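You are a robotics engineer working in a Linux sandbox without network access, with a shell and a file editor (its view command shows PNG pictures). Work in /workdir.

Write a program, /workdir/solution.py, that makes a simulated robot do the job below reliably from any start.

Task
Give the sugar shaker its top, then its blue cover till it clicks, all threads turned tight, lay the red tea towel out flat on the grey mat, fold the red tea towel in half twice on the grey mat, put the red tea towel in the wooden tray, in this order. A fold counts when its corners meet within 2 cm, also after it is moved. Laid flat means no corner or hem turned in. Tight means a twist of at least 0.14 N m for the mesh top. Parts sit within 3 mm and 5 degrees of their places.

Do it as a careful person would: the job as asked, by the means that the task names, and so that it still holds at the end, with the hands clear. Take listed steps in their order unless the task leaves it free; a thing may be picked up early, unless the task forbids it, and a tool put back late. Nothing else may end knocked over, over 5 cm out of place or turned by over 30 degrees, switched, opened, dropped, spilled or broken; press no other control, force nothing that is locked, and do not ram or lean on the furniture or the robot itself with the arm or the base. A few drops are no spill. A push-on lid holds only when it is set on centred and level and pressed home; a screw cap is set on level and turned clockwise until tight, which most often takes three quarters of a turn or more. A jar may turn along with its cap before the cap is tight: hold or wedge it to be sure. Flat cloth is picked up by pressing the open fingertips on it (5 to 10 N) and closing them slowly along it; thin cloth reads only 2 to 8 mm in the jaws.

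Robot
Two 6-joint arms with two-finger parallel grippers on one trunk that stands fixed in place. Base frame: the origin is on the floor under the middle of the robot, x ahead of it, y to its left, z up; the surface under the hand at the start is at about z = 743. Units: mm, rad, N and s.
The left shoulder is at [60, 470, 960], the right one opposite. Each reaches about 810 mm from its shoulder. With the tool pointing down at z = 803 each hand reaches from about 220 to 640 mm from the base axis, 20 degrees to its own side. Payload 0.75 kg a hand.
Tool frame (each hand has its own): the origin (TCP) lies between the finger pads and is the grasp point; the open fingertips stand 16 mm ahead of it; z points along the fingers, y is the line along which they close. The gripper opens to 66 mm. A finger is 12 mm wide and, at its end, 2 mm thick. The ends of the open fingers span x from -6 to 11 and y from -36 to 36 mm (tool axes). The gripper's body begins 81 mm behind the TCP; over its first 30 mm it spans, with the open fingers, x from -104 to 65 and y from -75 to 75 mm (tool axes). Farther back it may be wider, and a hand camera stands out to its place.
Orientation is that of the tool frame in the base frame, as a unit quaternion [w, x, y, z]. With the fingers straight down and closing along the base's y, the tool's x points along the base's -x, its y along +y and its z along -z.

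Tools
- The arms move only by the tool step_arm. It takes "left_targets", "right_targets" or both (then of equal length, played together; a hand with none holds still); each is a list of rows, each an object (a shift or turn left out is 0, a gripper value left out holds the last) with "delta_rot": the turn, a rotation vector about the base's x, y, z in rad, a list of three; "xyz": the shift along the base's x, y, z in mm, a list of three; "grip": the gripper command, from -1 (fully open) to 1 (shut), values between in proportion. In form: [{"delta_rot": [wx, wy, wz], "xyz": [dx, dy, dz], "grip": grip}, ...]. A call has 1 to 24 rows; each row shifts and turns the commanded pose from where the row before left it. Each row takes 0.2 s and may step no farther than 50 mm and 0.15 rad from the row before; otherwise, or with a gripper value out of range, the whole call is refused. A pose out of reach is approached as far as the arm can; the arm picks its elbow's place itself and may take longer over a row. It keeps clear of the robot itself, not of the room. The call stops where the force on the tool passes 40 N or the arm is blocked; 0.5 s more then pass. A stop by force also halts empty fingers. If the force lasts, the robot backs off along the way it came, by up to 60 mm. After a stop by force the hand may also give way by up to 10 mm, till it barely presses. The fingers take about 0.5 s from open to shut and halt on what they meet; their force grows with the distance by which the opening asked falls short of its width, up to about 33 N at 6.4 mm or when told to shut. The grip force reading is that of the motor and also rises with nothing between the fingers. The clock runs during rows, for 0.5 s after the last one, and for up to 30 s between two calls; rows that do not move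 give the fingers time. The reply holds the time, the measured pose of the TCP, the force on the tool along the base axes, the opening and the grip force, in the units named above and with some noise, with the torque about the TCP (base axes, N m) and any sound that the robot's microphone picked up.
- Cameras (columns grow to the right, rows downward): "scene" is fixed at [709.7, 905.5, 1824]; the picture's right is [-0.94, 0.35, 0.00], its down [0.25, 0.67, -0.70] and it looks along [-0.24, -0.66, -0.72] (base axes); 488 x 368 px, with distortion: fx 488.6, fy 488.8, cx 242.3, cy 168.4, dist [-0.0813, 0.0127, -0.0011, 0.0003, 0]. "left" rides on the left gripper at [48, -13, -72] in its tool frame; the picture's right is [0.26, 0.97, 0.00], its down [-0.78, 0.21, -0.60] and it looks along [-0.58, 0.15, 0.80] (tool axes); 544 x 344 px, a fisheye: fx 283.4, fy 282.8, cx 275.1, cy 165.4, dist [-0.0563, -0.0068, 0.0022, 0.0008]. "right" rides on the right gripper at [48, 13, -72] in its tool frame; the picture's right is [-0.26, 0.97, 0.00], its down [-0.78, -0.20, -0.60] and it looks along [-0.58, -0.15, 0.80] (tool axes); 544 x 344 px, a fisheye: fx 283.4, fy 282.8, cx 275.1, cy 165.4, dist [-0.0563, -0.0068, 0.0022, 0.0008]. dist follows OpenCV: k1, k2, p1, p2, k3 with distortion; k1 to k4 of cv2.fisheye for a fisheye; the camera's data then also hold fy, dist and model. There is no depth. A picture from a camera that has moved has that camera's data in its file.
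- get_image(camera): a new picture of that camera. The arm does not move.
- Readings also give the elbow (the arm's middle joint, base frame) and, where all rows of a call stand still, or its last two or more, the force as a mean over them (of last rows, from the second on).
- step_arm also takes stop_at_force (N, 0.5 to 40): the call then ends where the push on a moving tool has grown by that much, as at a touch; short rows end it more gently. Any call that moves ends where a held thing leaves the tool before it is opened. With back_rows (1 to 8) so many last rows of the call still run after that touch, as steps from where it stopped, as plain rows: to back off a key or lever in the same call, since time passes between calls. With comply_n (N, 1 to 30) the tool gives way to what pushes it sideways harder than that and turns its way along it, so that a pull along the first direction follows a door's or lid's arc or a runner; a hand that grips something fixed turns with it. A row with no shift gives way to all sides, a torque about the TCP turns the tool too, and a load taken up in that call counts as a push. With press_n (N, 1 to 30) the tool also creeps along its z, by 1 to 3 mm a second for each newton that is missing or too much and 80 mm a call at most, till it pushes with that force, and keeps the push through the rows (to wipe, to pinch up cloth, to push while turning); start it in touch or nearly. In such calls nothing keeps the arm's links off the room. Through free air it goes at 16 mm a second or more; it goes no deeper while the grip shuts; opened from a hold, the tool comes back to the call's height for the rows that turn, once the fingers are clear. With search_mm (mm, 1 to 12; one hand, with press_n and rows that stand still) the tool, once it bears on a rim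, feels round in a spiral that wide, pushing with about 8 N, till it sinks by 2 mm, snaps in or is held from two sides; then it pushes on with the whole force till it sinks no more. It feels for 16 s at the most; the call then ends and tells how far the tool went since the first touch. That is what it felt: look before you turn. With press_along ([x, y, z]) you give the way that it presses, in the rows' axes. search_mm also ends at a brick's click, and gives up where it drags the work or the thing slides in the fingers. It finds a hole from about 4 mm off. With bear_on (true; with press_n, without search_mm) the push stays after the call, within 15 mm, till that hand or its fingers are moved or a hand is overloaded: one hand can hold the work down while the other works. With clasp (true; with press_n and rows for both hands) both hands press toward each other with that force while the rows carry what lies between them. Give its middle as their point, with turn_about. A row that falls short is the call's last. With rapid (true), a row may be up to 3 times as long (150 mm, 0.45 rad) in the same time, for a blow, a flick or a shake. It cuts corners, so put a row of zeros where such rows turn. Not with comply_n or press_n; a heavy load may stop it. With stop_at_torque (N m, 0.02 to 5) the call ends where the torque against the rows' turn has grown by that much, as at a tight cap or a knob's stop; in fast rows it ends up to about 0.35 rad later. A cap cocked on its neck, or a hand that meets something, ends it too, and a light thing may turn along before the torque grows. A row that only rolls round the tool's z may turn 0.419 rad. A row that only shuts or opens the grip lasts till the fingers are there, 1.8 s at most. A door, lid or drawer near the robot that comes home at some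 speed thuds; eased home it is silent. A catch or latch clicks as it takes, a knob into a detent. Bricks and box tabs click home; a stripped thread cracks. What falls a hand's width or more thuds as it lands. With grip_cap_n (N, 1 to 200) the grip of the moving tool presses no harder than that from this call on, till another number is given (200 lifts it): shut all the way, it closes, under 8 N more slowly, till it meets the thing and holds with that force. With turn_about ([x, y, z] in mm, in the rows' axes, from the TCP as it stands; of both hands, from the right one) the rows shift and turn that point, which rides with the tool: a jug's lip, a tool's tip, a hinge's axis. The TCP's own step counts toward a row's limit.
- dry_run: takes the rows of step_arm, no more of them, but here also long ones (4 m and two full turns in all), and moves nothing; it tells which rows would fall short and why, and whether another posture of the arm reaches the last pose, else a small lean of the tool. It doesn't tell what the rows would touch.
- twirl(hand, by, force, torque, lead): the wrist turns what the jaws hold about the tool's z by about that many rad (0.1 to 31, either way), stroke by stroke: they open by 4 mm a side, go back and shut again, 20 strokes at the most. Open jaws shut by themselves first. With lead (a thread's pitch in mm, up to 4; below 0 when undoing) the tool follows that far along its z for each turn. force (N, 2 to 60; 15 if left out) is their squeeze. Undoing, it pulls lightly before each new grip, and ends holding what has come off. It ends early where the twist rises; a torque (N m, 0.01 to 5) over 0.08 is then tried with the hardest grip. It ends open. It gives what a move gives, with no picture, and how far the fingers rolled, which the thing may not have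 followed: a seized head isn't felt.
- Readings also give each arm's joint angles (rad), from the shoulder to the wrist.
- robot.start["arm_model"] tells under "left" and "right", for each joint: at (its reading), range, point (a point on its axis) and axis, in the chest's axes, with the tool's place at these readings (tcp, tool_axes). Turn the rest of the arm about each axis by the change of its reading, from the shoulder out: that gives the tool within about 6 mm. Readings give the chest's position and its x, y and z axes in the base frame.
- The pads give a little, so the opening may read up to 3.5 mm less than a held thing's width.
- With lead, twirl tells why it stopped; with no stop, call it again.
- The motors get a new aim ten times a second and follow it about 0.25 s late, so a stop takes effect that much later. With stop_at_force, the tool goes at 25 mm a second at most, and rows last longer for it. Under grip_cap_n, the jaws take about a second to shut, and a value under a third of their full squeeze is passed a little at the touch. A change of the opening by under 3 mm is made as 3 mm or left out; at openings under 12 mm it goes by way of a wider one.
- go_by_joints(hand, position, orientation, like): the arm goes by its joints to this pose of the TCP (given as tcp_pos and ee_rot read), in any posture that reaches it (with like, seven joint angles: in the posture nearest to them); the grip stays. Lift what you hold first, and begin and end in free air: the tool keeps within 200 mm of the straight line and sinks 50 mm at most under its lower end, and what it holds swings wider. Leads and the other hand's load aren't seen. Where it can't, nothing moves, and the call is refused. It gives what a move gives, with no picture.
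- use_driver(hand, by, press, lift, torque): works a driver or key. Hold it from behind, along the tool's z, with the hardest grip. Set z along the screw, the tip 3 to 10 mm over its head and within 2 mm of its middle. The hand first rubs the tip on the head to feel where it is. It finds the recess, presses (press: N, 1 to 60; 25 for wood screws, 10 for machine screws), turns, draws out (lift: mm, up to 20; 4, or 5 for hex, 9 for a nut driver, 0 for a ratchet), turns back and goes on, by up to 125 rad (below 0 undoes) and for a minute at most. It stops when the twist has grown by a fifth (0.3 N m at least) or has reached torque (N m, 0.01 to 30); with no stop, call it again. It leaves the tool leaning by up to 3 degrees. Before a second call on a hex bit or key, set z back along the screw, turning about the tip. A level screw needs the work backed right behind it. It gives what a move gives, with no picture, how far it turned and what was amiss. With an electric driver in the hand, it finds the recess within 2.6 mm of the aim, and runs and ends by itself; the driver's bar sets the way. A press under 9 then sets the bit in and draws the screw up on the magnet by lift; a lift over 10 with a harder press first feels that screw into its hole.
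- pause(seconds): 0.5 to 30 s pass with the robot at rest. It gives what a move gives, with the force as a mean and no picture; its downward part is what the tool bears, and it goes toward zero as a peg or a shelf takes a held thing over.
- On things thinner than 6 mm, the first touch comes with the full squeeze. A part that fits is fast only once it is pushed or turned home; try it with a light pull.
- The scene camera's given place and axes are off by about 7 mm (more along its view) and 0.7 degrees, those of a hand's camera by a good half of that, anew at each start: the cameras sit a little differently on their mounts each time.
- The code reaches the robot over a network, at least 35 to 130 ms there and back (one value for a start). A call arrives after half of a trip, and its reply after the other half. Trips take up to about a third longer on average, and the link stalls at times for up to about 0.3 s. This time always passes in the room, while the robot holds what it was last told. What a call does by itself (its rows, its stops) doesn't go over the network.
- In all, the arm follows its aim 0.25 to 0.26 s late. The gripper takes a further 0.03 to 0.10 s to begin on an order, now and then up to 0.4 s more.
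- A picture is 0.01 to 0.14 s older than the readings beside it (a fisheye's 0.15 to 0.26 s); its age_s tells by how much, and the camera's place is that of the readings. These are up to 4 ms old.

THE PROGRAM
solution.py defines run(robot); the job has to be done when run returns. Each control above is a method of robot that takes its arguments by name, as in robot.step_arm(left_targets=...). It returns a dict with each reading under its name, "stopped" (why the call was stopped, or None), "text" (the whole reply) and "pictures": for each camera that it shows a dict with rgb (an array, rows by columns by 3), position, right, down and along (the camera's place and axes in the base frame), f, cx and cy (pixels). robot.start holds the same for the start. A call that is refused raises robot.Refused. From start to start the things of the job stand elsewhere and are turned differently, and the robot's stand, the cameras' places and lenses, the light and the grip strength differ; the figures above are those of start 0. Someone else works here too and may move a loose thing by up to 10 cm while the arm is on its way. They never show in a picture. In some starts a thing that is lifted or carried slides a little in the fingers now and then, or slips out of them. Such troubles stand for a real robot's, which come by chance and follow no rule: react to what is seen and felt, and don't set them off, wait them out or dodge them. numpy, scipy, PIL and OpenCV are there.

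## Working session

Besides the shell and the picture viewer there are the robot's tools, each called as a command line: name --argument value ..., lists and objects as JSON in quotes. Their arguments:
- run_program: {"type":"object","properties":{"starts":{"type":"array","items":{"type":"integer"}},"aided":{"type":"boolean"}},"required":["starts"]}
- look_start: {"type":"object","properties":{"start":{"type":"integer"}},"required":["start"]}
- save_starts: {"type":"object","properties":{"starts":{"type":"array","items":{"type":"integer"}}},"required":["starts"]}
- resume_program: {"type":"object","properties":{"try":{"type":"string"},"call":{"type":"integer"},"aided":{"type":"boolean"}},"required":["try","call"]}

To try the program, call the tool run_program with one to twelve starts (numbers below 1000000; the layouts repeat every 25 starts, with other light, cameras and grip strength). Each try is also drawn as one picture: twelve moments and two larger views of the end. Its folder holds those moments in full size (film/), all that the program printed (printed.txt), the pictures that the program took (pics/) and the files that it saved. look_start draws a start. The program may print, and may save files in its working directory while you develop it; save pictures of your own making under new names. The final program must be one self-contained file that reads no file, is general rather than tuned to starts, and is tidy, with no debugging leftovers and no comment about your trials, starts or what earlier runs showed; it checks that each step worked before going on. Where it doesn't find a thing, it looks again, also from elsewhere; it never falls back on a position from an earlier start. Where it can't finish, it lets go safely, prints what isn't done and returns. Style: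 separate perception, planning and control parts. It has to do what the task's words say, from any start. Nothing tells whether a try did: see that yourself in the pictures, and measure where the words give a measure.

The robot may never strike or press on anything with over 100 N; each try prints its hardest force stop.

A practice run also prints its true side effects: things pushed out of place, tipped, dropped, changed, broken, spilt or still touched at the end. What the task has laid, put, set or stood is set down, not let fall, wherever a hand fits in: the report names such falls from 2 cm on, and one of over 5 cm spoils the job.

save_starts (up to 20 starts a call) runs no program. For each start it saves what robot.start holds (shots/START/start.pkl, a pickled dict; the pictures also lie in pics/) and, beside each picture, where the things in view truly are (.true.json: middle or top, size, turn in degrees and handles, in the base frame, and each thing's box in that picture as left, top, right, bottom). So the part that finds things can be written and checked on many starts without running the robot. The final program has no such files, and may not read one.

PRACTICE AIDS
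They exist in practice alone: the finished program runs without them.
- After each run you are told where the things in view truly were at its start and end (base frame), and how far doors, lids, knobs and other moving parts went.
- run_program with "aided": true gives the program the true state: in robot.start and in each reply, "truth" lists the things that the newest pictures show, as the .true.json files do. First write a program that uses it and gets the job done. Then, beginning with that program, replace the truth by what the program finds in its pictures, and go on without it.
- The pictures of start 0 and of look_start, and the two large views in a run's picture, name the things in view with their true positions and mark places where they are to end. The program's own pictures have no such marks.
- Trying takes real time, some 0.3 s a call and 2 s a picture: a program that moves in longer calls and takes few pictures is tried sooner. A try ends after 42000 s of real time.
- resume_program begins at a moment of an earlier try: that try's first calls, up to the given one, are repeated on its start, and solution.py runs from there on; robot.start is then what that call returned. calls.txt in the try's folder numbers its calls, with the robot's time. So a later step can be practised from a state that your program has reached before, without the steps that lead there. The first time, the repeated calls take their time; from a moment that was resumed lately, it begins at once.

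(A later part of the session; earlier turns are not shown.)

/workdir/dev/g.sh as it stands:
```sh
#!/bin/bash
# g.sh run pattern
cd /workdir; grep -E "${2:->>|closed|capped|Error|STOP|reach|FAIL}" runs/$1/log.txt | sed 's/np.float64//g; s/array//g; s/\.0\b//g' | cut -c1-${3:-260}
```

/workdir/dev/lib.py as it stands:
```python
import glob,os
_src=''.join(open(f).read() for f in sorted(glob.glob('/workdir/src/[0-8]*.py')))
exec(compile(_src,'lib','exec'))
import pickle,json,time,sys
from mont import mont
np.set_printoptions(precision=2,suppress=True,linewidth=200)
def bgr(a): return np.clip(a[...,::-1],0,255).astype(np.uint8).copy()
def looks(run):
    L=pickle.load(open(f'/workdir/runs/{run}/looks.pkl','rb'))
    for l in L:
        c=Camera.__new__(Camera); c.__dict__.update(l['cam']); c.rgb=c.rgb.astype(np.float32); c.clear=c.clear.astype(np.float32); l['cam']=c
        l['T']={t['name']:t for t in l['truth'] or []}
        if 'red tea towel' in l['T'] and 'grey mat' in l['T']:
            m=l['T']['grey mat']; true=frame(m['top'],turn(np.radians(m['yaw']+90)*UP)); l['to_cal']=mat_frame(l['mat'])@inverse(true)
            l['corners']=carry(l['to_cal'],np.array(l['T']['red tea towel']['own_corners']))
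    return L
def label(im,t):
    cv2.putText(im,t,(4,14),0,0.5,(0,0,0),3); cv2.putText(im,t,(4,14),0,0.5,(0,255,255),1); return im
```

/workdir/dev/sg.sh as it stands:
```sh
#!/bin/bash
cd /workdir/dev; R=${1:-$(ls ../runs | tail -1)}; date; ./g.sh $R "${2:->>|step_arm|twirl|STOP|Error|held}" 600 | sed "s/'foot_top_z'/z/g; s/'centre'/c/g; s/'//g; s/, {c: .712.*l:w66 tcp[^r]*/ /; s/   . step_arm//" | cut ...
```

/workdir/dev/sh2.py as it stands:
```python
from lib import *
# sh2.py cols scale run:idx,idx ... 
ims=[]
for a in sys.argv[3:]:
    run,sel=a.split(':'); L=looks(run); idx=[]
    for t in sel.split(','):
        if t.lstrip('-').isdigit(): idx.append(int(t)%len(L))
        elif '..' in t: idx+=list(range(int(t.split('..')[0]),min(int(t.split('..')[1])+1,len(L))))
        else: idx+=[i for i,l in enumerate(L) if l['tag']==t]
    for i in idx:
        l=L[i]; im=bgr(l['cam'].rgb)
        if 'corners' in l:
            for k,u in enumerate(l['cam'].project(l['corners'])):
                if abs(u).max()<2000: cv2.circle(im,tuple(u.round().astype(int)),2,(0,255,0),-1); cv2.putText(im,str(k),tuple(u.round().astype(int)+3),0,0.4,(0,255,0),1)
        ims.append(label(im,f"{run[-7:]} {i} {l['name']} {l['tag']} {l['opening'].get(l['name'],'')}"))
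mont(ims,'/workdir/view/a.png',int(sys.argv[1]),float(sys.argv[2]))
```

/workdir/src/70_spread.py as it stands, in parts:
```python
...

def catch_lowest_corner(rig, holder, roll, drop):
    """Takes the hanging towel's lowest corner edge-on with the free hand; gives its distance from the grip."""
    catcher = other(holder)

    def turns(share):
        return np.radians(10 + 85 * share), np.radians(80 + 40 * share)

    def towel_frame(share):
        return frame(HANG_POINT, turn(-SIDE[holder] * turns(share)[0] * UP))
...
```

run_program --starts '[0,1,2,3,4,5,6,7,8,12,13,19]' --aided true

```text
start 0: the program ran to its end; ended at 204 s after 121 calls; force stops 0; side effects: red towel is still touched; picture: runs/039_start0/film.png
truly, at the start (base frame, mm): shaker can middle [610.0, -385.0, 781.0], turned -101.0 degrees; mesh top middle [704.0, -457.0, 750.0], turned -82.0 degrees; blue cover middle [725.0, 241.0, 746.0], turned -55.0 degrees; red tea towel middle [428.0, 341.0, 762.0], its own corners [[390.0, 315.0, 742.0], [424.0, 227.0, 741.0], [496.0, 242.0, 770.0], [512.0, 443.0, 741.0]], 26% lying open; grey mat top [443.0, -60.0, 743.0], turned -90.0 degrees; linen tray top [399.0, -454.0, 745.0], turned -86.0 degrees; wooden tray middle [399.0, -454.0, 752.0], turned -86.0 degrees
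truly, at the end (base frame, mm): shaker can middle [610.0, -385.0, 781.0], turned -101.0 degrees; mesh top middle [704.0, -457.0, 750.0], turned -82.0 degrees; blue cover middle [725.0, 241.0, 746.0], turned -55.0 degrees; red tea towel middle [335.0, 15.0, 750.0], its own corners [[303.0, -236.0, 744.0], [494.0, -88.0, 744.0], [278.0, 251.0, 751.0], [437.0, 157.0, 744.0]], 55% lying open; grey mat top [443.0, -60.0, 743.0], turned -90.0 degrees; linen tray top [399.0, -454.0, 745.0], turned -86.0 degrees; wooden tray middle [399.0, -454.0, 752.0], turned -86.0 degrees
EXC Failure('the fingers closed without the towel')

start 1: the program ran to its end; ended at 237 s after 141 calls; force stops 0; side effects: red towel is still touched; picture: runs/039_start1/film.png
truly, at the start (base frame, mm): shaker can middle [684.0, -273.0, 781.0], turned -67.0 degrees; mesh top middle [651.0, -395.0, 750.0], turned -125.0 degrees; blue cover middle [712.0, 243.0, 746.0], turned -71.0 degrees; red tea towel middle [428.0, 441.0, 762.0], its own corners [[390.0, 416.0, 742.0], [424.0, 328.0, 741.0], [496.0, 342.0, 770.0], [512.0, 543.0, 741.0]], 26% lying open; grey mat top [443.0, 40.0, 743.0], turned -90.0 degrees; linen tray top [411.0, -356.0, 745.0], turned -89.0 degrees; tea towel middle [68.0, 1048.0, 913.0], its own corners [[-46.0, 881.0, 911.0], [-41.0, 883.0, 913.0], [-43.0, 890.0, 914.0], [-42.0, 894.0, 916.0]], 26% lying open; wooden tray middle [411.0, -356.0, 752.0], turned -89.0 degrees
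truly, at the end (base frame, mm): shaker can middle [684.0, -273.0, 781.0], turned -67.0 degrees; mesh top middle [651.0, -395.0, 750.0], turned -125.0 degrees; blue cover middle [712.0, 243.0, 746.0], turned -71.0 degrees; red tea towel middle [429.0, 1.0, 745.0], its own corners [[301.0, -155.0, 770.0], [554.0, -154.0, 746.0], [581.0, 189.0, 745.0], [308.0, 201.0, 751.0]], 87% lying open; grey mat top [443.0, 40.0, 743.0], turned -90.0 degrees; linen tray top [411.0, -356.0, 745.0], turned -89.0 degrees; wooden tray middle [411.0, -356.0, 752.0], turned -89.0 degrees
EXC Failure('the fingers closed without the towel')

start 2: the program ran to its end; ended at 197 s after 128 calls; force stops 0; side effects: none; picture: runs/039_start2/film.png
truly, at the start (base frame, mm): shaker can middle [715.0, -313.0, 781.0], turned -80.0 degrees; mesh top middle [632.0, -450.0, 750.0], turned -73.0 degrees; blue cover middle [704.0, 202.0, 746.0], turned -128.0 degrees; red tea towel middle [428.0, 341.0, 762.0], its own corners [[390.0, 315.0, 742.0], [424.0, 227.0, 741.0], [496.0, 242.0, 770.0], [512.0, 443.0, 741.0]], 26% lying open; grey mat top [443.0, -60.0, 743.0], turned -90.0 degrees; linen tray top [414.0, -475.0, 745.0], turned -89.0 degrees; wooden tray middle [414.0, -475.0, 752.0], turned -89.0 degrees; tea towel middle [68.0, 948.0, 913.0], its own corners [[-46.0, 781.0, 911.0], [-41.0, 783.0, 913.0], [-42.0, 790.0, 914.0], [-42.0, 794.0, 916.0]], 26% lying open
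truly, at the end (base frame, mm): shaker can middle [715.0, -313.0, 781.0], turned -80.0 degrees; mesh top middle [632.0, -450.0, 750.0], turned -73.0 degrees; blue cover middle [704.0, 202.0, 746.0], turned -128.0 degrees; red tea towel middle [412.0, -49.0, 745.0], its own corners [[291.0, -204.0, 744.0], [549.0, -241.0, 750.0], [539.0, 168.0, 744.0], [257.0, 137.0, 750.0]], 91% lying open; grey mat top [443.0, -60.0, 743.0], turned -90.0 degrees; linen tray top [414.0, -475.0, 745.0], turned -89.0 degrees; wooden tray middle [414.0, -475.0, 752.0], turned -89.0 degrees
EXC OverflowError('cannot convert float infinity to integer')

start 3: the program ran to its end; ended at 227 s after 135 calls; force stops 0; side effects: red towel is still touched; picture: runs/039_start3/film.png
truly, at the start (base frame, mm): shaker can middle [628.0, -389.0, 781.0], turned -90.0 degrees; mesh top middle [660.0, -480.0, 750.0], turned -121.0 degrees; blue cover middle [703.0, 241.0, 746.0], turned -70.0 degrees; red tea towel middle [428.0, 341.0, 762.0], its own corners [[390.0, 315.0, 742.0], [424.0, 227.0, 741.0], [496.0, 242.0, 770.0], [512.0, 443.0, 741.0]], 26% lying open; grey mat top [443.0, -60.0, 743.0], turned -90.0 degrees; linen tray top [422.0, -446.0, 745.0], turned -89.0 degrees; tea towel middle [68.0, 948.0, 913.0], its own corners [[-46.0, 781.0, 911.0], [-41.0, 783.0, 913.0], [-42.0, 790.0, 914.0], [-42.0, 794.0, 916.0]], 26% lying open; wooden tray middle [422.0, -446.0, 752.0], turned -89.0 degrees
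truly, at the end (base frame, mm): shaker can middle [628.0, -389.0, 781.0], turned -90.0 degrees; mesh top middle [660.0, -480.0, 750.0], turned -121.0 degrees; blue cover middle [703.0, 241.0, 746.0], turned -70.0 degrees; red tea towel middle [429.0, -28.0, 745.0], its own corners [[562.0, -237.0, 744.0], [290.0, -219.0, 744.0], [305.0, 188.0, 756.0], [569.0, 174.0, 746.0]], 93% lying open; grey mat top [443.0, -60.0, 743.0], turned -90.0 degrees; linen tray top [422.0, -446.0, 745.0], turned -89.0 degrees; wooden tray middle [422.0, -446.0, 752.0], turned -89.0 degrees
EXC Failure('the fingers closed without the towel')

start 4: the program ran to its end; ended at 205 s after 121 calls; force stops 0; side effects: red towel is still touched; picture: runs/039_start4/film.png
truly, at the start (base frame, mm): shaker can middle [657.0, -384.0, 781.0], turned -100.0 degrees; mesh top middle [618.0, -460.0, 750.0], turned -96.0 degrees; blue cover middle [580.0, 264.0, 746.0], turned -94.0 degrees; red tea towel middle [428.0, 341.0, 762.0], its own corners [[390.0, 315.0, 742.0], [424.0, 227.0, 741.0], [496.0, 242.0, 770.0], [512.0, 443.0, 741.0]], 26% lying open; grey mat top [443.0, -60.0, 743.0], turned -90.0 degrees; linen tray top [414.0, -473.0, 745.0], turned -92.0 degrees; wooden tray middle [414.0, -473.0, 752.0], turned -92.0 degrees
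truly, at the end (base frame, mm): shaker can middle [657.0, -384.0, 781.0], turned -100.0 degrees; mesh top middle [618.0, -460.0, 750.0], turned -96.0 degrees; blue cover middle [580.0, 264.0, 746.0], turned -94.0 degrees; red tea towel middle [355.0, -6.0, 747.0], its own corners [[282.0, -255.0, 755.0], [492.0, -90.0, 744.0], [279.0, 240.0, 748.0], [510.0, 81.0, 744.0]], 60% lying open; grey mat top [443.0, -60.0, 743.0], turned -90.0 degrees; linen tray top [414.0, -473.0, 745.0], turned -92.0 degrees; wooden tray middle [414.0, -473.0, 752.0], turned -92.0 degrees
EXC Failure('the fingers closed without the towel')

start 5: the program ran to its end; ended at 235 s after 137 calls; force stops 0; side effects: red towel is still touched; picture: runs/039_start5/film.png
truly, at the start (base frame, mm): shaker can middle [658.0, -365.0, 781.0], turned -97.0 degrees; mesh top middle [626.0, -483.0, 750.0], turned -113.0 degrees; blue cover middle [661.0, 194.0, 746.0], turned -85.0 degrees; red tea towel middle [428.0, 341.0, 762.0], its own corners [[390.0, 316.0, 742.0], [424.0, 228.0, 741.0], [496.0, 242.0, 770.0], [512.0, 443.0, 741.0]], 26% lying open; grey mat top [443.0, -60.0, 743.0], turned -90.0 degrees; linen tray top [414.0, -457.0, 745.0], turned -94.0 degrees; tea towel middle [68.0, 948.0, 913.0], its own corners [[-46.0, 781.0, 911.0], [-41.0, 783.0, 913.0], [-42.0, 790.0, 914.0], [-42.0, 794.0, 916.0]], 26% lying open; wooden tray middle [414.0, -457.0, 752.0], turned -94.0 degrees
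truly, at the end (base frame, mm): shaker can middle [658.0, -365.0, 781.0], turned -97.0 degrees; mesh top middle [626.0, -483.0, 750.0], turned -113.0 degrees; blue cover middle [661.0, 194.0, 746.0], turned -85.0 degrees; red tea towel middle [436.0, -48.0, 746.0], its own corners [[303.0, -254.0, 752.0], [570.0, -243.0, 744.0], [582.0, 145.0, 762.0], [324.0, 150.0, 756.0]], 90% lying open; grey mat top [443.0, -60.0, 743.0], turned -90.0 degrees; linen tray top [414.0, -457.0, 745.0], turned -94.0 degrees; wooden tray middle [414.0, -457.0, 752.0], turned -94.0 degrees
EXC Failure('the fingers closed without the towel')

start 6: the program ran to its end; ended at 202 s after 124 calls; force stops 0; side effects: red towel is still touched; picture: runs/039_start6/film.png
truly, at the start (base frame, mm): shaker can middle [650.0, -357.0, 781.0], turned -68.0 degrees; mesh top middle [637.0, -458.0, 750.0], turned -71.0 degrees; blue cover middle [563.0, 267.0, 746.0], turned -122.0 degrees; red tea towel middle [428.0, 341.0, 762.0], its own corners [[390.0, 315.0, 742.0], [424.0, 227.0, 741.0], [496.0, 242.0, 770.0], [512.0, 443.0, 741.0]], 26% lying open; grey mat top [443.0, -60.0, 743.0], turned -90.0 degrees; linen tray top [409.0, -456.0, 745.0], turned -93.0 degrees; wooden tray middle [409.0, -456.0, 752.0], turned -93.0 degrees
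truly, at the end (base frame, mm): shaker can middle [650.0, -357.0, 781.0], turned -68.0 degrees; mesh top middle [637.0, -458.0, 750.0], turned -71.0 degrees; blue cover middle [563.0, 267.0, 746.0], turned -122.0 degrees; red tea towel middle [353.0, 19.0, 784.0], its own corners [[269.0, -215.0, 750.0], [489.0, -56.0, 744.0], [379.0, 173.0, 950.0], [474.0, 140.0, 744.0]], 45% lying open; grey mat top [443.0, -60.0, 743.0], turned -90.0 degrees; linen tray top [409.0, -456.0, 745.0], turned -93.0 degrees; wooden tray middle [409.0, -456.0, 752.0], turned -93.0 degrees
EXC Failure('the towel slipped out of the fingers')

start 7: the program ran to its end; ended at 138 s after 88 calls; force stops 0; side effects: red towel is still touched; picture: runs/039_start7/film.png
truly, at the start (base frame, mm): shaker can middle [717.0, -346.0, 781.0], turned -123.0 degrees; mesh top middle [654.0, -431.0, 750.0], turned -84.0 degrees; blue cover middle [570.0, 299.0, 746.0], turned -76.0 degrees; red tea towel middle [428.0, 341.0, 762.0], its own corners [[390.0, 315.0, 742.0], [424.0, 227.0, 741.0], [496.0, 242.0, 770.0], [512.0, 443.0, 741.0]], 26% lying open; grey mat top [443.0, -60.0, 743.0], turned -90.0 degrees; linen tray top [402.0, -469.0, 745.0], turned -86.0 degrees; wooden tray middle [402.0, -469.0, 752.0], turned -86.0 degrees
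truly, at the end (base frame, mm): shaker can middle [717.0, -346.0, 781.0], turned -123.0 degrees; mesh top middle [654.0, -431.0, 750.0], turned -84.0 degrees; blue cover middle [570.0, 299.0, 746.0], turned -76.0 degrees; red tea towel middle [345.0, -4.0, 747.0], its own corners [[277.0, -247.0, 775.0], [483.0, -81.0, 744.0], [289.0, 248.0, 749.0], [508.0, 71.0, 744.0]], 62% lying open; grey mat top [443.0, -60.0, 743.0], turned -90.0 degrees; linen tray top [402.0, -469.0, 745.0], turned -86.0 degrees; wooden tray middle [402.0, -469.0, 752.0], turned -86.0 degrees
EXC OverflowError('cannot convert float infinity to integer')

start 8: the program ran to its end; ended at 227 s after 135 calls; force stops 0; side effects: red towel is still touched; picture: runs/039_start8/film.png
truly, at the start (base frame, mm): shaker can middle [701.0, -293.0, 781.0], turned -64.0 degrees; mesh top middle [611.0, -383.0, 750.0], turned -90.0 degrees; blue cover middle [599.0, 270.0, 746.0], turned -71.0 degrees; red tea towel middle [428.0, 341.0, 762.0], its own corners [[390.0, 316.0, 742.0], [424.0, 228.0, 741.0], [496.0, 242.0, 770.0], [512.0, 443.0, 741.0]], 26% lying open; grey mat top [443.0, -60.0, 743.0], turned -90.0 degrees; linen tray top [403.0, -449.0, 745.0], turned -90.0 degrees; tea towel middle [68.0, 948.0, 913.0], its own corners [[-46.0, 781.0, 911.0], [-41.0, 783.0, 913.0], [-42.0, 790.0, 914.0], [-42.0, 794.0, 916.0]], 26% lying open; wooden tray middle [403.0, -449.0, 752.0], turned -90.0 degrees
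truly, at the end (base frame, mm): shaker can middle [701.0, -293.0, 781.0], turned -64.0 degrees; mesh top middle [611.0, -383.0, 750.0], turned -90.0 degrees; blue cover middle [599.0, 270.0, 746.0], turned -71.0 degrees; red tea towel middle [419.0, -45.0, 746.0], its own corners [[306.0, -202.0, 743.0], [546.0, -242.0, 744.0], [545.0, 169.0, 744.0], [271.0, 139.0, 751.0]], 86% lying open; grey mat top [443.0, -60.0, 743.0], turned -90.0 degrees; linen tray top [403.0, -449.0, 745.0], turned -90.0 degrees; wooden tray middle [403.0, -449.0, 752.0], turned -90.0 degrees
EXC Failure('the fingers closed without the towel')

start 12: the program ran to its end; ended at 116 s after 81 calls; force stops 0; side effects: red towel is still touched; picture: runs/039_start12/film.png
truly, at the start (base frame, mm): shaker can middle [699.0, -238.0, 781.0], turned -120.0 degrees; mesh top middle [630.0, -412.0, 750.0], turned -67.0 degrees; blue cover middle [736.0, 317.0, 746.0], turned -56.0 degrees; red tea towel middle [428.0, 441.0, 762.0], its own corners [[390.0, 415.0, 742.0], [424.0, 327.0, 741.0], [496.0, 342.0, 770.0], [512.0, 543.0, 741.0]], 26% lying open; grey mat top [443.0, 40.0, 743.0], turned -90.0 degrees; linen tray top [407.0, -376.0, 745.0], turned -85.0 degrees; tea towel middle [68.0, 1048.0, 913.0], its own corners [[-46.0, 881.0, 911.0], [-41.0, 883.0, 913.0], [-42.0, 890.0, 914.0], [-42.0, 894.0, 916.0]], 26% lying open; wooden tray middle [407.0, -376.0, 752.0], turned -85.0 degrees
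truly, at the end (base frame, mm): shaker can middle [699.0, -238.0, 781.0], turned -120.0 degrees; mesh top middle [630.0, -412.0, 750.0], turned -67.0 degrees; blue cover middle [736.0, 317.0, 746.0], turned -56.0 degrees; red tea towel middle [388.0, -2.0, 1181.0], its own corners [[439.0, 4.0, 973.0], [379.0, 24.0, 1095.0], [331.0, -77.0, 1280.0], [427.0, -37.0, 1106.0]], 11% lying open; grey mat top [443.0, 40.0, 743.0], turned -90.0 degrees; linen tray top [407.0, -376.0, 745.0], turned -85.0 degrees; wooden tray middle [407.0, -376.0, 752.0], turned -85.0 degrees
EXC Failure("the hanging towel's lowest corner was missed")

start 13: the program ran to its end; ended at 124 s after 82 calls; force stops 0; side effects: red towel is still touched; picture: runs/039_start13/film.png
truly, at the start (base frame, mm): shaker can middle [654.0, -432.0, 781.0], turned -89.0 degrees; mesh top middle [772.0, -417.0, 750.0], turned -102.0 degrees; blue cover middle [660.0, 257.0, 746.0], turned -61.0 degrees; red tea towel middle [478.0, 291.0, 762.0], its own corners [[440.0, 265.0, 742.0], [474.0, 177.0, 741.0], [546.0, 192.0, 770.0], [562.0, 393.0, 741.0]], 26% lying open; grey mat top [493.0, -110.0, 743.0], turned -90.0 degrees; linen tray top [463.0, -532.0, 745.0], turned -91.0 degrees; wooden tray middle [463.0, -532.0, 752.0], turned -91.0 degrees
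truly, at the end (base frame, mm): shaker can middle [654.0, -432.0, 781.0], turned -89.0 degrees; mesh top middle [772.0, -417.0, 750.0], turned -102.0 degrees; blue cover middle [660.0, 257.0, 746.0], turned -61.0 degrees; red tea towel middle [390.0, 24.0, 1187.0], its own corners [[435.0, 36.0, 983.0], [339.0, 31.0, 1035.0], [349.0, 58.0, 1257.0], [397.0, -62.0, 1157.0]], 12% lying open; grey mat top [493.0, -110.0, 743.0], turned -90.0 degrees; linen tray top [463.0, -532.0, 745.0], turned -91.0 degrees
EXC Failure("the hanging towel's lowest corner was missed")

start 19: the program ran to its end; ended at 198 s after 123 calls; force stops 0; side effects: red towel is still touched; picture: runs/039_start19/film.png
truly, at the start (base frame, mm): shaker can middle [636.0, -298.0, 781.0], turned -121.0 degrees; mesh top middle [736.0, -350.0, 750.0], turned -62.0 degrees; blue cover middle [707.0, 240.0, 746.0], turned -79.0 degrees; red tea towel middle [428.0, 441.0, 762.0], its own corners [[390.0, 415.0, 742.0], [424.0, 327.0, 741.0], [496.0, 342.0, 770.0], [512.0, 543.0, 741.0]], 26% lying open; grey mat top [443.0, 40.0, 743.0], turned -90.0 degrees; linen tray top [423.0, -376.0, 745.0], turned -89.0 degrees; wooden tray middle [423.0, -376.0, 752.0], turned -89.0 degrees; tea towel middle [68.0, 1048.0, 913.0], its own corners [[-46.0, 881.0, 911.0], [-41.0, 883.0, 913.0], [-42.0, 890.0, 914.0], [-42.0, 894.0, 916.0]], 26% lying open
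truly, at the end (base frame, mm): shaker can middle [636.0, -298.0, 781.0], turned -121.0 degrees; mesh top middle [736.0, -350.0, 750.0], turned -62.0 degrees; blue cover middle [707.0, 240.0, 746.0], turned -79.0 degrees; red tea towel middle [353.0, 39.0, 748.0], its own corners [[326.0, -214.0, 741.0], [538.0, -39.0, 744.0], [299.0, 278.0, 756.0], [450.0, 133.0, 744.0]], 62% lying open; grey mat top [443.0, 40.0, 743.0], turned -90.0 degrees; wooden tray middle [423.0, -376.0, 752.0], turned -89.0 degrees
EXC Failure('the fingers closed without the towel')
```

```bash
cd /workdir/dev; for s in 0 1 2 3 4 5 6 7 8 12 13 19; do echo == $s; ./g.sh 039_start$s ">>" 330 | sed 's/>> < //; s/catch_lowest_corner/catch/; s/the fingers closed without the towel//; s/lean \[[0-9., ]*\]//; s/ pairs.*//; s/tip\[[-0-9 ]*\]//g' | grep -v "lies_flat"; done
```

```text
== 0
[39 55s] pinch aim [([445, 351, 745])]  l:w3.5  c0@79
[59 88s] catch span 326 l:w3.5  c2@64 r:w1.6  c0@26
[82 126s] catch span 470 l:w1.6  c2@31 r:w1.6  c0@26
[87 140s] lay_diagonal TRUE [[294, -235, 758], [482, -102, 744], [278, 252, 750], [438, 156, 744]] [230, 410, 187, 417] top 803 open 0.55
[88 140s] flaps {'left': ([483, -102], 5), 'right': ([436, 151], 4)} {'left': 0.46, 'right': 0.03}
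[92 146s] flaps {'left': ([483, -102], 3), 'right': ([436, 155], 6)} {'left': 0.43, 'right': 0.03}
[100 165s] pinch FAILED 
[110 184s] pinch FAILED 
[121 204s] pinch FAILED 
    c = spread_towel(rig); note('>> FLAT')
== 1
[39 54s] pinch aim [([434, 461, 745])]  l:w3.6  c0@75
[76 118s] catch span 328 l:w3.2  c2@77 r:w1.6  c0@31
[99 156s] catch span 466 l:w2  c2@38 r:w1.6  c0@30
[104 170s] lay_diagonal TRUE [[287, -172, 744], [435, 37, 746], [295, 296, 742], [443, 154, 744]] [257, 295, 205, 362] top 784 open 0.48
[105 170s] flaps {'left': ([480, 3], 2), 'right': ([439, 156], 4)} {'left': 0.38, 'right': 0}
[109 175s] flaps {'left': ([485, 9], 0), 'right': ([439, 157], 2)} {'left': 0.43, 'right': 0.03}
[120 194s] pinch aim [([454,   7, 745])]  l:w1.6  c2@35 r:w1.6  c1@45
[135 221s] >> SURVEY 105781 [([582, 195], 10), ([573, -174], 1), ([311, 212], 4), ([291, -165], 2)] [[271, 282], [370, 377]] TRUE [[292, -137, 746], [574, -139, 746], [584, 195, 745], [309, 214, 748]] [281, 335, 276, 353] top 754 open 0.9
[141 237s] pinch FAILED 
    c = spread_towel(rig); note('>> FLAT')
== 2
[39 49s] pinch aim [([440, 354, 745])]  l:w3.8  c0@74
[59 82s] catch span 316 l:w3.5  c2@92 r:w1.7  c0@24
[93 130s] catch span 476 l:w1.4  c2@25 r:w1.7  c0@17
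[98 144s] lay_diagonal TRUE [[273, -242, 768], [475, -93, 744], [280, 243, 744], [514, 80, 744]] [252, 389, 285, 403] top 783 open 0.59
[99 144s] flaps {'left': ([476, -94], 8), 'right': ([513, 77], 6)} {'left': 0.4, 'right': 0.07}
[103 148s] flaps {'left': ([474, -93], 1), 'right': ([511, 81], 3)} {'left': 0.42, 'right': 0.07}
[113 169s] pinch aim [([446, -85, 745])]  l:w1.4  c2@24 r:w2.3  c1@31
    c = spread_towel(rig); note('>> FLAT')
    note('>> SURVEY', int(self.area), ctext(c), [x.round().tolist() for x in side_lengths(c)], truth_line()); return c
== 3
[41 59s] pinch aim [([445, 351, 745])]  l:w3.3  c0@76
[61 91s] catch span 333 l:w3  c2@90 r:w1.8  c0@37
[84 129s] catch span 477 l:w1.8  c2@23 r:w1.8  c0@29
[89 143s] lay_diagonal TRUE [[280, -245, 783], [372, -29, 746], [278, 249, 763], [493, 83, 748]] [238, 295, 272, 393] top 790 open 0.48
[90 143s] flaps {'left': ([409, -74], 8), 'right': ([490, 80], 7)} {'left': 0, 'right': 0.21}
[94 149s] flaps {'left': ([413, -75], 1), 'right': ([492, 82], 0)} {'left': 0, 'right': 0.2}
[102 163s] pinch FAILED 
[114 186s] pinch aim [([465,  79, 745])]  l:w2.1  c3@35 r:w1.8  c0@25
[129 211s] >> SURVEY 115551 [([576, 167], 1), ([566, -234], 11), ([300, 183], 2), ([293, -230], 3)] [[276, 273], [401, 413]] TRUE [[567, -233, 744], [293, -230, 744], [298, 184, 744], [575, 169, 747]] [274, 415, 277, 403] top 751 open 0.98
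[135 227s] pinch FAILED 
    c = spread_towel(rig); note('>> FLAT')
== 4
[39 56s] pinch aim [([440, 352, 745])]  l:w4.2  c0@76
[59 87s] catch span 293 l:w4  c2@79 r:w1.8  c0@27
[82 127s] catch span 487 l:w1.8  c2@19 r:w1.5  c0@21
[87 141s] lay_diagonal TRUE [[274, -248, 768], [467, -102, 744], [275, 238, 748], [506, 79, 744]] [243, 391, 280, 402] top 793 open 0.57
[88 141s] flaps {'left': ([469, -105], 4), 'right': ([504, 78], 10)} {'left': 0.41, 'right': 0.02}
[92 146s] flaps {'left': ([467, -102], 2), 'right': ([502, 80], 4)} {'left': 0.42, 'right': 0.03}
[100 164s] pinch FAILED 
[111 185s] pinch FAILED 
[121 204s] pinch FAILED 
    c = spread_towel(rig); note('>> FLAT')
== 5
[39 54s] pinch aim [([440, 354, 745])]  l:w2.9  c0@59
[59 89s] catch span 327 l:w2.6  c2@64 r:w1.3  c0@22
[84 134s] catch span 490 l:w1.8  c2@25 r:w0.9  c0@24
[89 148s] lay_diagonal TRUE [[291, -222, 750], [495, -90, 744], [279, 252, 767], [459, 104, 744]] [243, 406, 234, 368] top 787 open 0.5
[90 148s] flaps {'left': ([496, -89], 7), 'right': ([457, 104], 6)} {'left': 0.35, 'right': 0.33}
[94 154s] flaps {'left': ([495, -90], 3), 'right': ([455, 105], 6)} {'left': 0.36, 'right': 0.2}
[102 167s] pinch FAILED 
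[114 185s] pinch aim [([468, -78, 745])]  l:w1.5  c2@25 r:w2.2  c1@36
[131 215s] >> SURVEY 111993 [([563, 154], 1), ([565, -242], 5), ([306, 150], 11), ([297, -253], 4)] [[257, 269], [396, 402]] TRUE [[295, -252, 751], [563, -242, 749], [561, 162, 753], [304, 150, 756]] [268, 405, 257, 403] top 765 open 0.95
[137 235s] pinch FAILED 
    c = spread_towel(rig); note('>> FLAT')
== 6
[39 53s] pinch aim [([438, 356, 745])]  l:w4.5  c0@74
[70 102s] catch span 287 l:w3.8  c2@50 r:w1.6  c0@43
[93 141s] catch span 465 l:w1.9  c2@22 r:w1.6  c0@38
[98 155s] lay_diagonal TRUE [[277, -258, 768], [456, -107, 745], [273, 241, 766], [494, 89, 744]] [235, 394, 269, 411] top 793 open 0.58
[99 155s] flaps {'left': ([457, -111], 8), 'right': ([492, 84], 4)} {'left': 0.44, 'right': 0.04}
[103 161s] flaps {'left': ([458, -106], 2), 'right': ([493, 89], 4)} {'left': 0.42, 'right': 0.02}
[111 175s] pinch FAILED 
[123 199s] pinch aim [([ 428, -108,  745])]  l:w1.9  c2@20 r:w2.6  c1@32
    c = spread_towel(rig); note('>> FLAT')
== 7
[39 54s] pinch aim [([444, 356, 745])]  l:w4.2  c0@65
[59 86s] catch span 339 l:w3  c2@79 r:w1.8  c0@27
[82 124s] catch span 482 l:w1.5  c2@28 r:w1.8  c0@22
[87 138s] lay_diagonal TRUE [[281, -244, 775], [486, -77, 744], [290, 250, 749], [510, 74, 744]] [266, 382, 282, 394] top 783 open 0.62
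    c = spread_towel(rig); note('>> FLAT')
    note('>> <', name, after(r, *a) if after else '')
== 8
[39 49s] pinch aim [([441, 353, 745])]  l:w4.2  c0@77
[61 86s] catch span 294 l:w4  c2@70 r:w1.5  c0@57
[84 125s] catch span 450 l:w1.7  c2@29 r:w1.1  c0@51
[89 139s] lay_diagonal TRUE [[280, -237, 808], [454, -101, 744], [274, 236, 770], [486, 69, 744]] [230, 384, 271, 375] top 818 open 0.53
[90 139s] flaps {'left': ([457, -102], 8), 'right': ([483, 67], 8)} {'left': 0.34, 'right': 0}
[94 144s] flaps {'left': ([453, -101], 3), 'right': ([482, 68], 4)} {'left': 0.35, 'right': 0.15}
[102 159s] pinch FAILED 
[114 179s] pinch aim [([ 423, -104,  745])]  l:w1.7  c2@23 r:w2.3  c1@34
[129 208s] >> SURVEY 108555 [([550, 164], 8), ([548, -241], 23), ([279, 151], 4), ([291, -223], 1)] [[272, 258], [405, 374]] TRUE [[290, -190, 744], [549, -240, 744], [552, 164, 744], [275, 151, 747]] [264, 405, 277, 342] top 765 open 0.91
[135 227s] pinch FAILED 
    c = spread_towel(rig); note('>> FLAT')
== 12
[39 52s] pinch aim [([443, 454, 745])]  l:w8  c0@72
[81 116s] catch FAILED the hanging towel's lowest corner was missed
    c = spread_towel(rig); note('>> FLAT')
== 13
[40 54s] pinch aim [([497, 300, 745])]  l:w8.4  c0@70
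[82 124s] catch FAILED the hanging towel's lowest corner was missed
    c = spread_towel(rig); note('>> FLAT')
== 19
[39 52s] pinch aim [([451, 472, 745])]  l:w2  c0@90
[60 85s] catch span 327 l:w1.8  c2@131 r:w1.5  c0@29
[83 122s] catch span 475 l:w1.5  c2@23 r:w1  c0@23
[88 135s] lay_diagonal TRUE [[264, -192, 744], [501, -68, 744], [292, 277, 758], [445, 130, 744]] [267, 405, 213, 370] top 781 open 0.54
[89 135s] flaps {'left': ([501, -70], 7), 'right': ([439, 130], 1)} {'left': 0.37, 'right': 0.06}
[93 141s] flaps {'left': ([509, -61], 2), 'right': ([442, 133], 1)} {'left': 0.42, 'right': 0.04}
[101 157s] pinch FAILED 
[112 178s] pinch FAILED 
[123 198s] pinch FAILED 
    c = spread_towel(rig); note('>> FLAT')
```

```bash
cd /workdir/dev; f(){ grep -B$3 "pinch $2" ../runs/039_start$1/log.txt | tail -$4 | sed "s/'press_along': \[0.0, 0.0, -1.0\]//; s/   \. step_arm//" | cut -c1-230; echo; }; f 0 FAILED 7 24; f 2 aim 8 9;  f 1 FAILED 6 7; f 3 FAILED 6 7; grep -B7 "got" ../runs/038_start3/log.txt | sed -n 19,27p | sed "s/'press_along': \[0.0, 0.0, -1.0\]//; s/   \. step_arm//" | cut -c1-230
```

```text
[96 152s]   [4] 5.1s r p[456.4, -94.4, 776.6] F[1.0, 2.1, 2.5] M[-0.17, 0.11, 0.01] w39.8 g0.0 
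[97 153s]   [2] 3.9s r p[457.2, -93.4, 761.4] F[-7.9, -6.3, 2.7] M[-0.15, 0.16, 0.01] w39.8 g0.0 
[98 154s]  {'press_n': 7.0, } [3] 4.5s r p[459.3, -91.8, 760.8] F[-8.2, -7.3, 10.4] M[-0.25, 0.22, -0.04] w39.8 g1.1 
[99 162s]  {'press_n': 7.0, } [12] 32.6s r p[461.8, -90.3, 761.0] F[-3.8, -4.2, 9.8] M[-0.04, 0.11, 0.01] w0.4 g3.1 
[100 165s]   [3] 10.7s r p[461.7, -90.1, 761.0] F[2.8, 3.0, 4.5] M[-0.12, 0.24, 0.03] w0.0 g26.2 
[100 165s] >> < pinch FAILED the fingers closed without the towel
--
[104 171s] look 22 right take_corner can [610, -385, 781] y-101 t0 | top [704, -457, 750] y-82 t0 | cover [725, 241, 746] y-55 t0 | towel own [[303, -237, 744], [489, -98, 744], [279, 253, 750], [438, 156, 744]] top 803.0 open 0.5
[105 174s]   [10] 10.0s r p[462.3, -93.8, 814.2] F[-7.8, -7.7, 1.7] M[-0.05, 0.12, 0.02] w40.2 g0.2 
[106 175s]   [4] 5.2s r p[461.0, -91.4, 775.8] F[2.1, 2.7, 2.2] M[-0.15, 0.1, 0.05] w40.2 g0.1 
[107 176s]   [2] 5.3s r p[463.1, -93.4, 760.7] F[3.2, 4.1, 13.3] M[-0.26, 0.23, 0.03] w40.2 g0.5 
[108 178s]  {'press_n': 7.0, } [3] 5.7s r p[463.0, -93.5, 760.8] F[-1.4, -0.3, 10.7] M[0.01, -0.09, 0.0] w40.2 g0.1 
[109 182s]  {'press_n': 7.0, } [12] 20.0s r p[463.6, -92.6, 760.9] F[-5.1, -4.5, 8.6] M[-0.14, 0.2, 0.0] w0.0 g26.2 
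[110 184s]   [3] 9.8s r p[463.4, -92.4, 760.9] F[2.1, 2.7, 4.4] M[-0.1, 0.18, 0.0] w0.0 g25.7 
[110 184s] >> < pinch FAILED the fingers closed without the towel
--
[115 193s]   [11] 9.3s r p[459.4, -102.6, 810.6] F[-3.2, -3.2, 1.3] M[-0.1, 0.15, -0.02] w40.2 g0.0 
[116 195s]   [4] 5.0s r p[461.3, -97.6, 777.9] F[1.1, 1.0, 2.4] M[-0.15, 0.14, 0.05] w40.2 g0.0 
[117 196s]   [3] 4.1s r p[460.5, -98.2, 775.0] F[2.7, 3.0, 1.7] M[-0.16, 0.08, 0.0] w40.2 g0.0 
[118 197s]   [2] 3.7s r p[459.3, -98.9, 761.1] F[-8.2, -6.9, 3.2] M[-0.12, 0.16, 0.01] w40.2 g0.0 
[119 198s]  {'press_n': 7.0, } [3] 5.3s r p[461.5, -96.7, 760.9] F[-7.4, -6.9, 10.0] M[-0.25, 0.25, 0.0] w40.2 g0.5 
[120 202s]  {'press_n': 7.0, } [12] 18.4s r p[463.6, -95.2, 761.0] F[-2.1, -3.0, 9.6] M[-0.12, 0.19, 0.02] w0.0 g26.2 
[121 204s]   [3] 10.5s r p[463.7, -94.8, 760.9] F[6.1, 5.2, 5.0] M[-0.08, 0.22, -0.01] w0.0 g25.7 
[121 204s] >> < pinch FAILED the fingers closed without the towel

[106 154s]   [10] 13.0s r p[452.5, -85.8, 808.7] F[-7.1, -6.9, 1.4] M[-0.07, 0.16, -0.03] w40.0 g0.1 
[107 155s]   [4] 6.6s r p[452.5, -83.4, 775.0] F[1.5, 1.7, 2.3] M[-0.11, 0.08, 0.06] w40.0 g0.1 
[108 156s]   [2] 4.9s r p[451.3, -84.1, 760.5] F[-1.4, -2.6, 4.2] M[-0.14, 0.09, 0.03] w40.0 g0.0 
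[109 157s]  {'press_n': 7.0, } [3] 6.3s r p[452.4, -83.4, 760.2] F[-6.6, -7.7, 10.1] M[-0.18, 0.15, 0.02] w40.0 g0.4 
[110 166s]  {'press_n': 7.0, } [12] 53.0s r p[453.0, -81.8, 760.2] F[-0.5, -0.9, 9.7] M[-0.04, 0.15, -0.04] w2.6 g11.6 
[111 168s]   [3] 6.6s r p[453.0, -81.8, 760.2] F[-2.1, -2.4, 9.0] M[0.06, -0.02, 0.0] w2.3 g30.7 
[112 169s]    . pause {'seconds': 0.5} [] 5.7s l p[276.8, 220.8, 776.4] F[4.4, -4.5, -2.8] M[0.14, 0.15, 0.04] w1.4 g30.9 r p[453.0, -81.8, 760.2] F[-3.9, -3.3, 9.0] M[0.06, -0.02, 0.03] w2.3 g31.3 
[113 169s] look 25 scene truth can [715, -313, 781] y-80 t0 | top [632, -450, 750] y-73 t0 | cover [704, 202, 746] y-128 t0 | towel own [[289, -255, 755], [480, -88, 753], [281, 242, 744], [516, 80, 744]] top 771.0 open 0.59
[113 169s] >> < pinch aim [array([446, -85, 745])] lean [0.0] l:w1.4 tip[275 225 760] c2@24 r:w2.3 tip[446 -83 745] c1@31

[136 223s]   [3, 3] 1.7s l p[326.3, 173.3, 810.8] F[-3.6, 4.7, 1.7] M[0.13, 0.16, -0.01] w40.0 g0.1 r p[309.4, -154.6, 808.8] F[-4.6, -5.5, 2.3] M[-0.06, 0.12, -0.04] w39.6 g0.0 
[137 224s]   [4, 4] 1.6s l p[327.5, 171.6, 774.6] F[0.4, -1.7, 3.1] M[0.17, 0.11, 0.0] w40.0 g0.1 r p[308.9, -150.7, 774.3] F[-4.0, -5.5, 2.5] M[-0.11, 0.13, 0.02] w39.6 g0.0 
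[138 225s]   [2, 2] 2.6s l p[327.9, 170.8, 761.5] F[-0.4, 0.0, 5.8] M[0.2, 0.21, -0.02] w40.0 g0.1 r p[311.0, -150.0, 760.8] F[0.4, 1.5, 5.8] M[-0.18, 0.07, -0.07] w39.6 g0.0 
[139 227s]  {'press_n': 7.0, } [3, 3] 6.1s l p[328.8, 169.7, 761.2] F[-1.4, 1.4, 11.1] M[0.18, 0.3, 0.03] w40.0 g0.1 r p[311.7, -149.9, 760.4] F[-1.1, -0.2, 10.5] M[-0.24, 0.1, -0.07] w39.6 g0.1 
[140 235s]  {'press_n': 7.0, } [12, 12] 42.9s l p[328.4, 168.6, 761.3] F[0.0, -2.2, 9.8] M[0.0, 0.0, 0.04] w0.0 g7.5 r p[314.5, -152.1, 760.5] F[1.4, -0.9, 10.1] M[-0.09, 0.09, -0.06] w2.0 g22.4 
[141 237s]   [3, 3] 8.3s l p[328.8, 169.0, 761.3] F[0.7, -1.4, 10.2] M[0.03, 0.04, 0.03] w0.0 g21.6 r p[313.3, -150.5, 760.5] F[1.8, -0.4, 10.5] M[-0.08, 0.0, 0.0] w2.0 g30.2 
[141 237s] >> < pinch FAILED the fingers closed without the towel

[130 212s]   [3, 3] 1.4s l p[320.3, 159.9, 810.7] F[-3.3, 4.4, 1.9] M[0.15, 0.2, -0.01] w39.6 g0.1 r p[315.8, -205.9, 812.0] F[-3.6, -4.1, 2.1] M[-0.13, 0.14, -0.06] w39.6 g0.1 
[131 214s]   [4, 4] 1.4s l p[322.1, 158.7, 771.4] F[1.5, -1.5, 1.9] M[0.19, 0.09, -0.04] w39.6 g0.1 r p[314.5, -207.3, 773.0] F[1.5, 1.1, 3.2] M[-0.13, 0.09, 0.02] w39.6 g0.1 
[132 215s]   [2, 2] 2.6s l p[321.2, 159.7, 759.3] F[0.5, -0.3, 7.9] M[0.26, 0.14, 0.06] w39.6 g0.1 r p[315.8, -208.0, 760.3] F[-3.2, -2.3, 7.1] M[-0.23, 0.12, -0.01] w39.6 g0.1 
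[133 216s]  {'press_n': 7.0, } [3, 3] 5.3s l p[321.5, 159.4, 759.2] F[0.9, 0.0, 9.9] M[0.26, 0.08, 0.07] w39.6 g0.0 r p[316.1, -208.0, 760.1] F[-3.9, -4.1, 11.0] M[-0.24, 0.1, -0.07] w39.6 g0.0 
[134 220s]  {'press_n': 7.0, } [12, 12] 20.0s l p[321.7, 159.0, 759.3] F[-0.4, 0.5, 7.2] M[-0.03, 0.03, 0.06] w3.3 g0.2 r p[317.8, -205.8, 760.1] F[-0.1, -1.0, 5.0] M[-0.11, 0.04, 0.03] w3.6 g0.2 stopped in row 9 (left hand): the 
[135 227s]   [3, 3] 34.2s l p[321.9, 158.9, 759.3] F[2.2, -1.0, 6.8] M[0.23, 0.16, -0.02] w2.4 g31.9 r p[317.7, -205.7, 760.1] F[-0.1, 0.0, 5.5] M[-0.07, 0.03, 0.05] w0.0 g13.3 
[135 227s] >> < pinch FAILED the fingers closed without the towel

[31 222s]   [3, 3] 1.1s l p[314.5, 147.6, 774.5] F[1.1, -1.5, 2.4] M[0.17, 0.12, 0.01] w40.2 g0.0 r p[311.3, -211.5, 774.4] F[2.1, 1.4, 3.4] M[-0.11, 0.19, -0.05] w40.5 g0.0 
[32 223s]   [2, 2] 1.8s l p[313.4, 149.5, 759.4] F[-1.6, 2.7, 7.1] M[0.24, 0.08, -0.01] w40.2 g0.0 r p[311.6, -215.0, 760.5] F[-0.5, 0.2, 4.1] M[-0.15, 0.11, -0.01] w40.5 g0.0 
[33 224s]  {'press_n': 7, } [3, 3] 5.0s l p[313.9, 149.0, 759.3] F[-3.1, 3.9, 10.5] M[0.31, 0.06, 0.03] w40.2 g0.2 r p[312.6, -214.0, 760.1] F[-1.7, -1.6, 14.1] M[-0.31, 0.13, 0.0] w40.5 g0.1 
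[34 232s]  {'press_n': 7, } [10, 10] 35.7s l p[315.3, 147.0, 759.1] F[-2.8, 1.8, 8.9] M[0.06, 0.08, -0.03] w2.7 g7.0 r p[313.7, -213.7, 760.0] F[0.6, 2.2, 10.4] M[-0.11, 0.11, 0.07] w3.9 g8.4 
[35 233s]    . pause {'seconds': 0.5} [] 5.4s l p[315.3, 147.0, 759.1] F[-3.2, 2.3, 9.2] M[0.06, 0.04, 0.0] w2.7 g7.8 r p[313.7, -213.7, 760.0] F[0.3, 2.9, 9.8] M[-0.16, 0.14, 0.05] w3.9 g8.3 
[36 233s] look 7 left pinched can [628, -389, 781] y-90 t0 | top [660, -480, 750] y-121 t0 | cover [703, 241, 746] y-70 t0 | towel own [[292, 163, 757], [563, 167, 747], [552, -246, 748], [287, -230, 758]] top 769.0 open 0.89
[37 233s] look 8 right pinched can [628, -389, 781] y-90 t0 | top [660, -480, 750] y-121 t0 | cover [703, 241, 746] y-70 t0 | towel own [[292, 163, 757], [563, 167, 747], [552, -246, 748], [287, -230, 758]] top 769.0 open 0.89
[37 233s] >>   got {'left': (2.7, [-1.0, 0.0, 1.0], [1.0, -2.0, -0.0]), 'right': (3.9, [1.0, -0.0, 0.0], [1.0, 0.0, -0.0])}
--
```

```bash
cd /workdir/dev; python3 sh2.py 3 0.8 039_start0:take_corner 039_start4:take_corner 039_start19:take_corner
```

```text
(no output)
```

View /workdir/view/a.png

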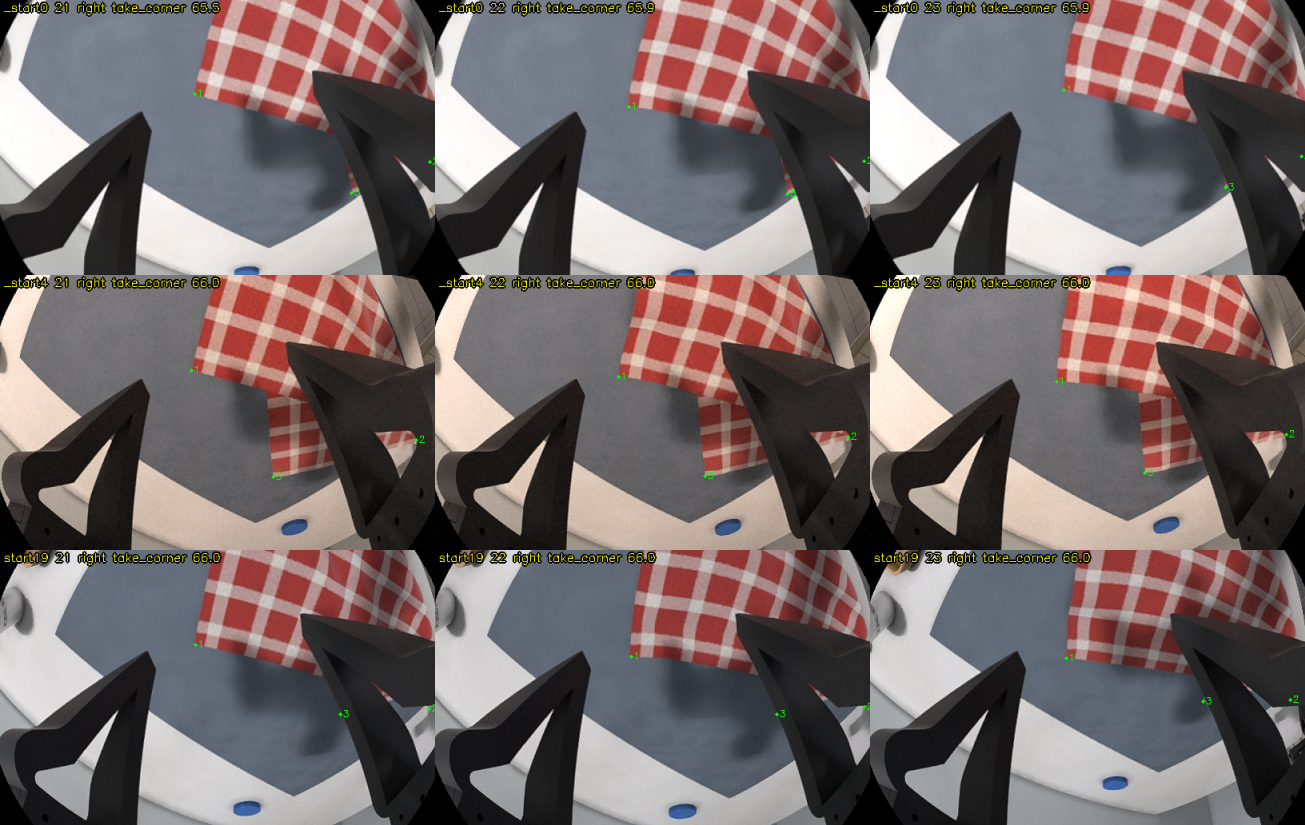

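```bash
cd /workdir/dev; python3 tops.py 5 1.9 '039_start*'; cp ../view/a.png ../view/b.png; grep -n "def take_hem" -A28 src_v1/*.py | cut -d- -f3- | cut -c1-170; python3 sh2.py 5 0.52 039_start12:3..12 039_start13:3..12 039_start8:3..12
```

```text
src_v1/70_spread.py:183:def take_hem(rig, cloth, start, end, inward):
    """Pinches both ends of a hem, each after a close look."""
    ends = dict(zip(HANDS, (start, end) if start[1] > end[1] else (end, start)))
    for hand in HANDS:
        close = ClothMap([look_down(rig, hand, ends[hand], 150.0)])
        pinch(rig, hand, pinch_near(close, rig.arms[hand], ends[hand] + 6 * inward, [heading(end - start)]))


def lay_flat(rig, inward):
    """Lifts the towel by the hem that both hands hold and draws it out over the mat, the same side up."""
    arms, mat = rig.arms, mat_frame(rig.calibration.mat)
    hem = arms["left"].tip - arms["right"].tip
    spin = turn(wrap(heading(mat[:3, 1]) - heading(hem)) * UP)
    axes = {hand: spin @ arms[hand].pose[:3, :3] for hand in HANDS}
    body = np.sign(spin @ at_height(inward, 0) @ mat[:3, 0])
    finish = -20 - body * (TOWEL_SIZE[0] / 2 - 12)

    def station(way, height):
        return {hand: arms[hand].leaned(carry(mat, [finish + body * way, SIDE[hand] * length(hem) / 2, height]),
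                                        axes[hand]) for hand in HANDS}

    lifted = {hand: arms[hand].leaned(arms[hand].tip + 60 * UP, arms[hand].pose) for hand in HANDS}
    carry_cloth(rig, through(lifted, station(170, 220), station(220, 330)), HANDS, grip=SHUT, rest=3)
    carry_cloth(rig, through(station(260, 260), station(230, 195), station(40, 25), station(0, 7)), HANDS)
    let_go(rig, HANDS)


def find_towel(rig):
    """Where the towel lies, roughly."""
```

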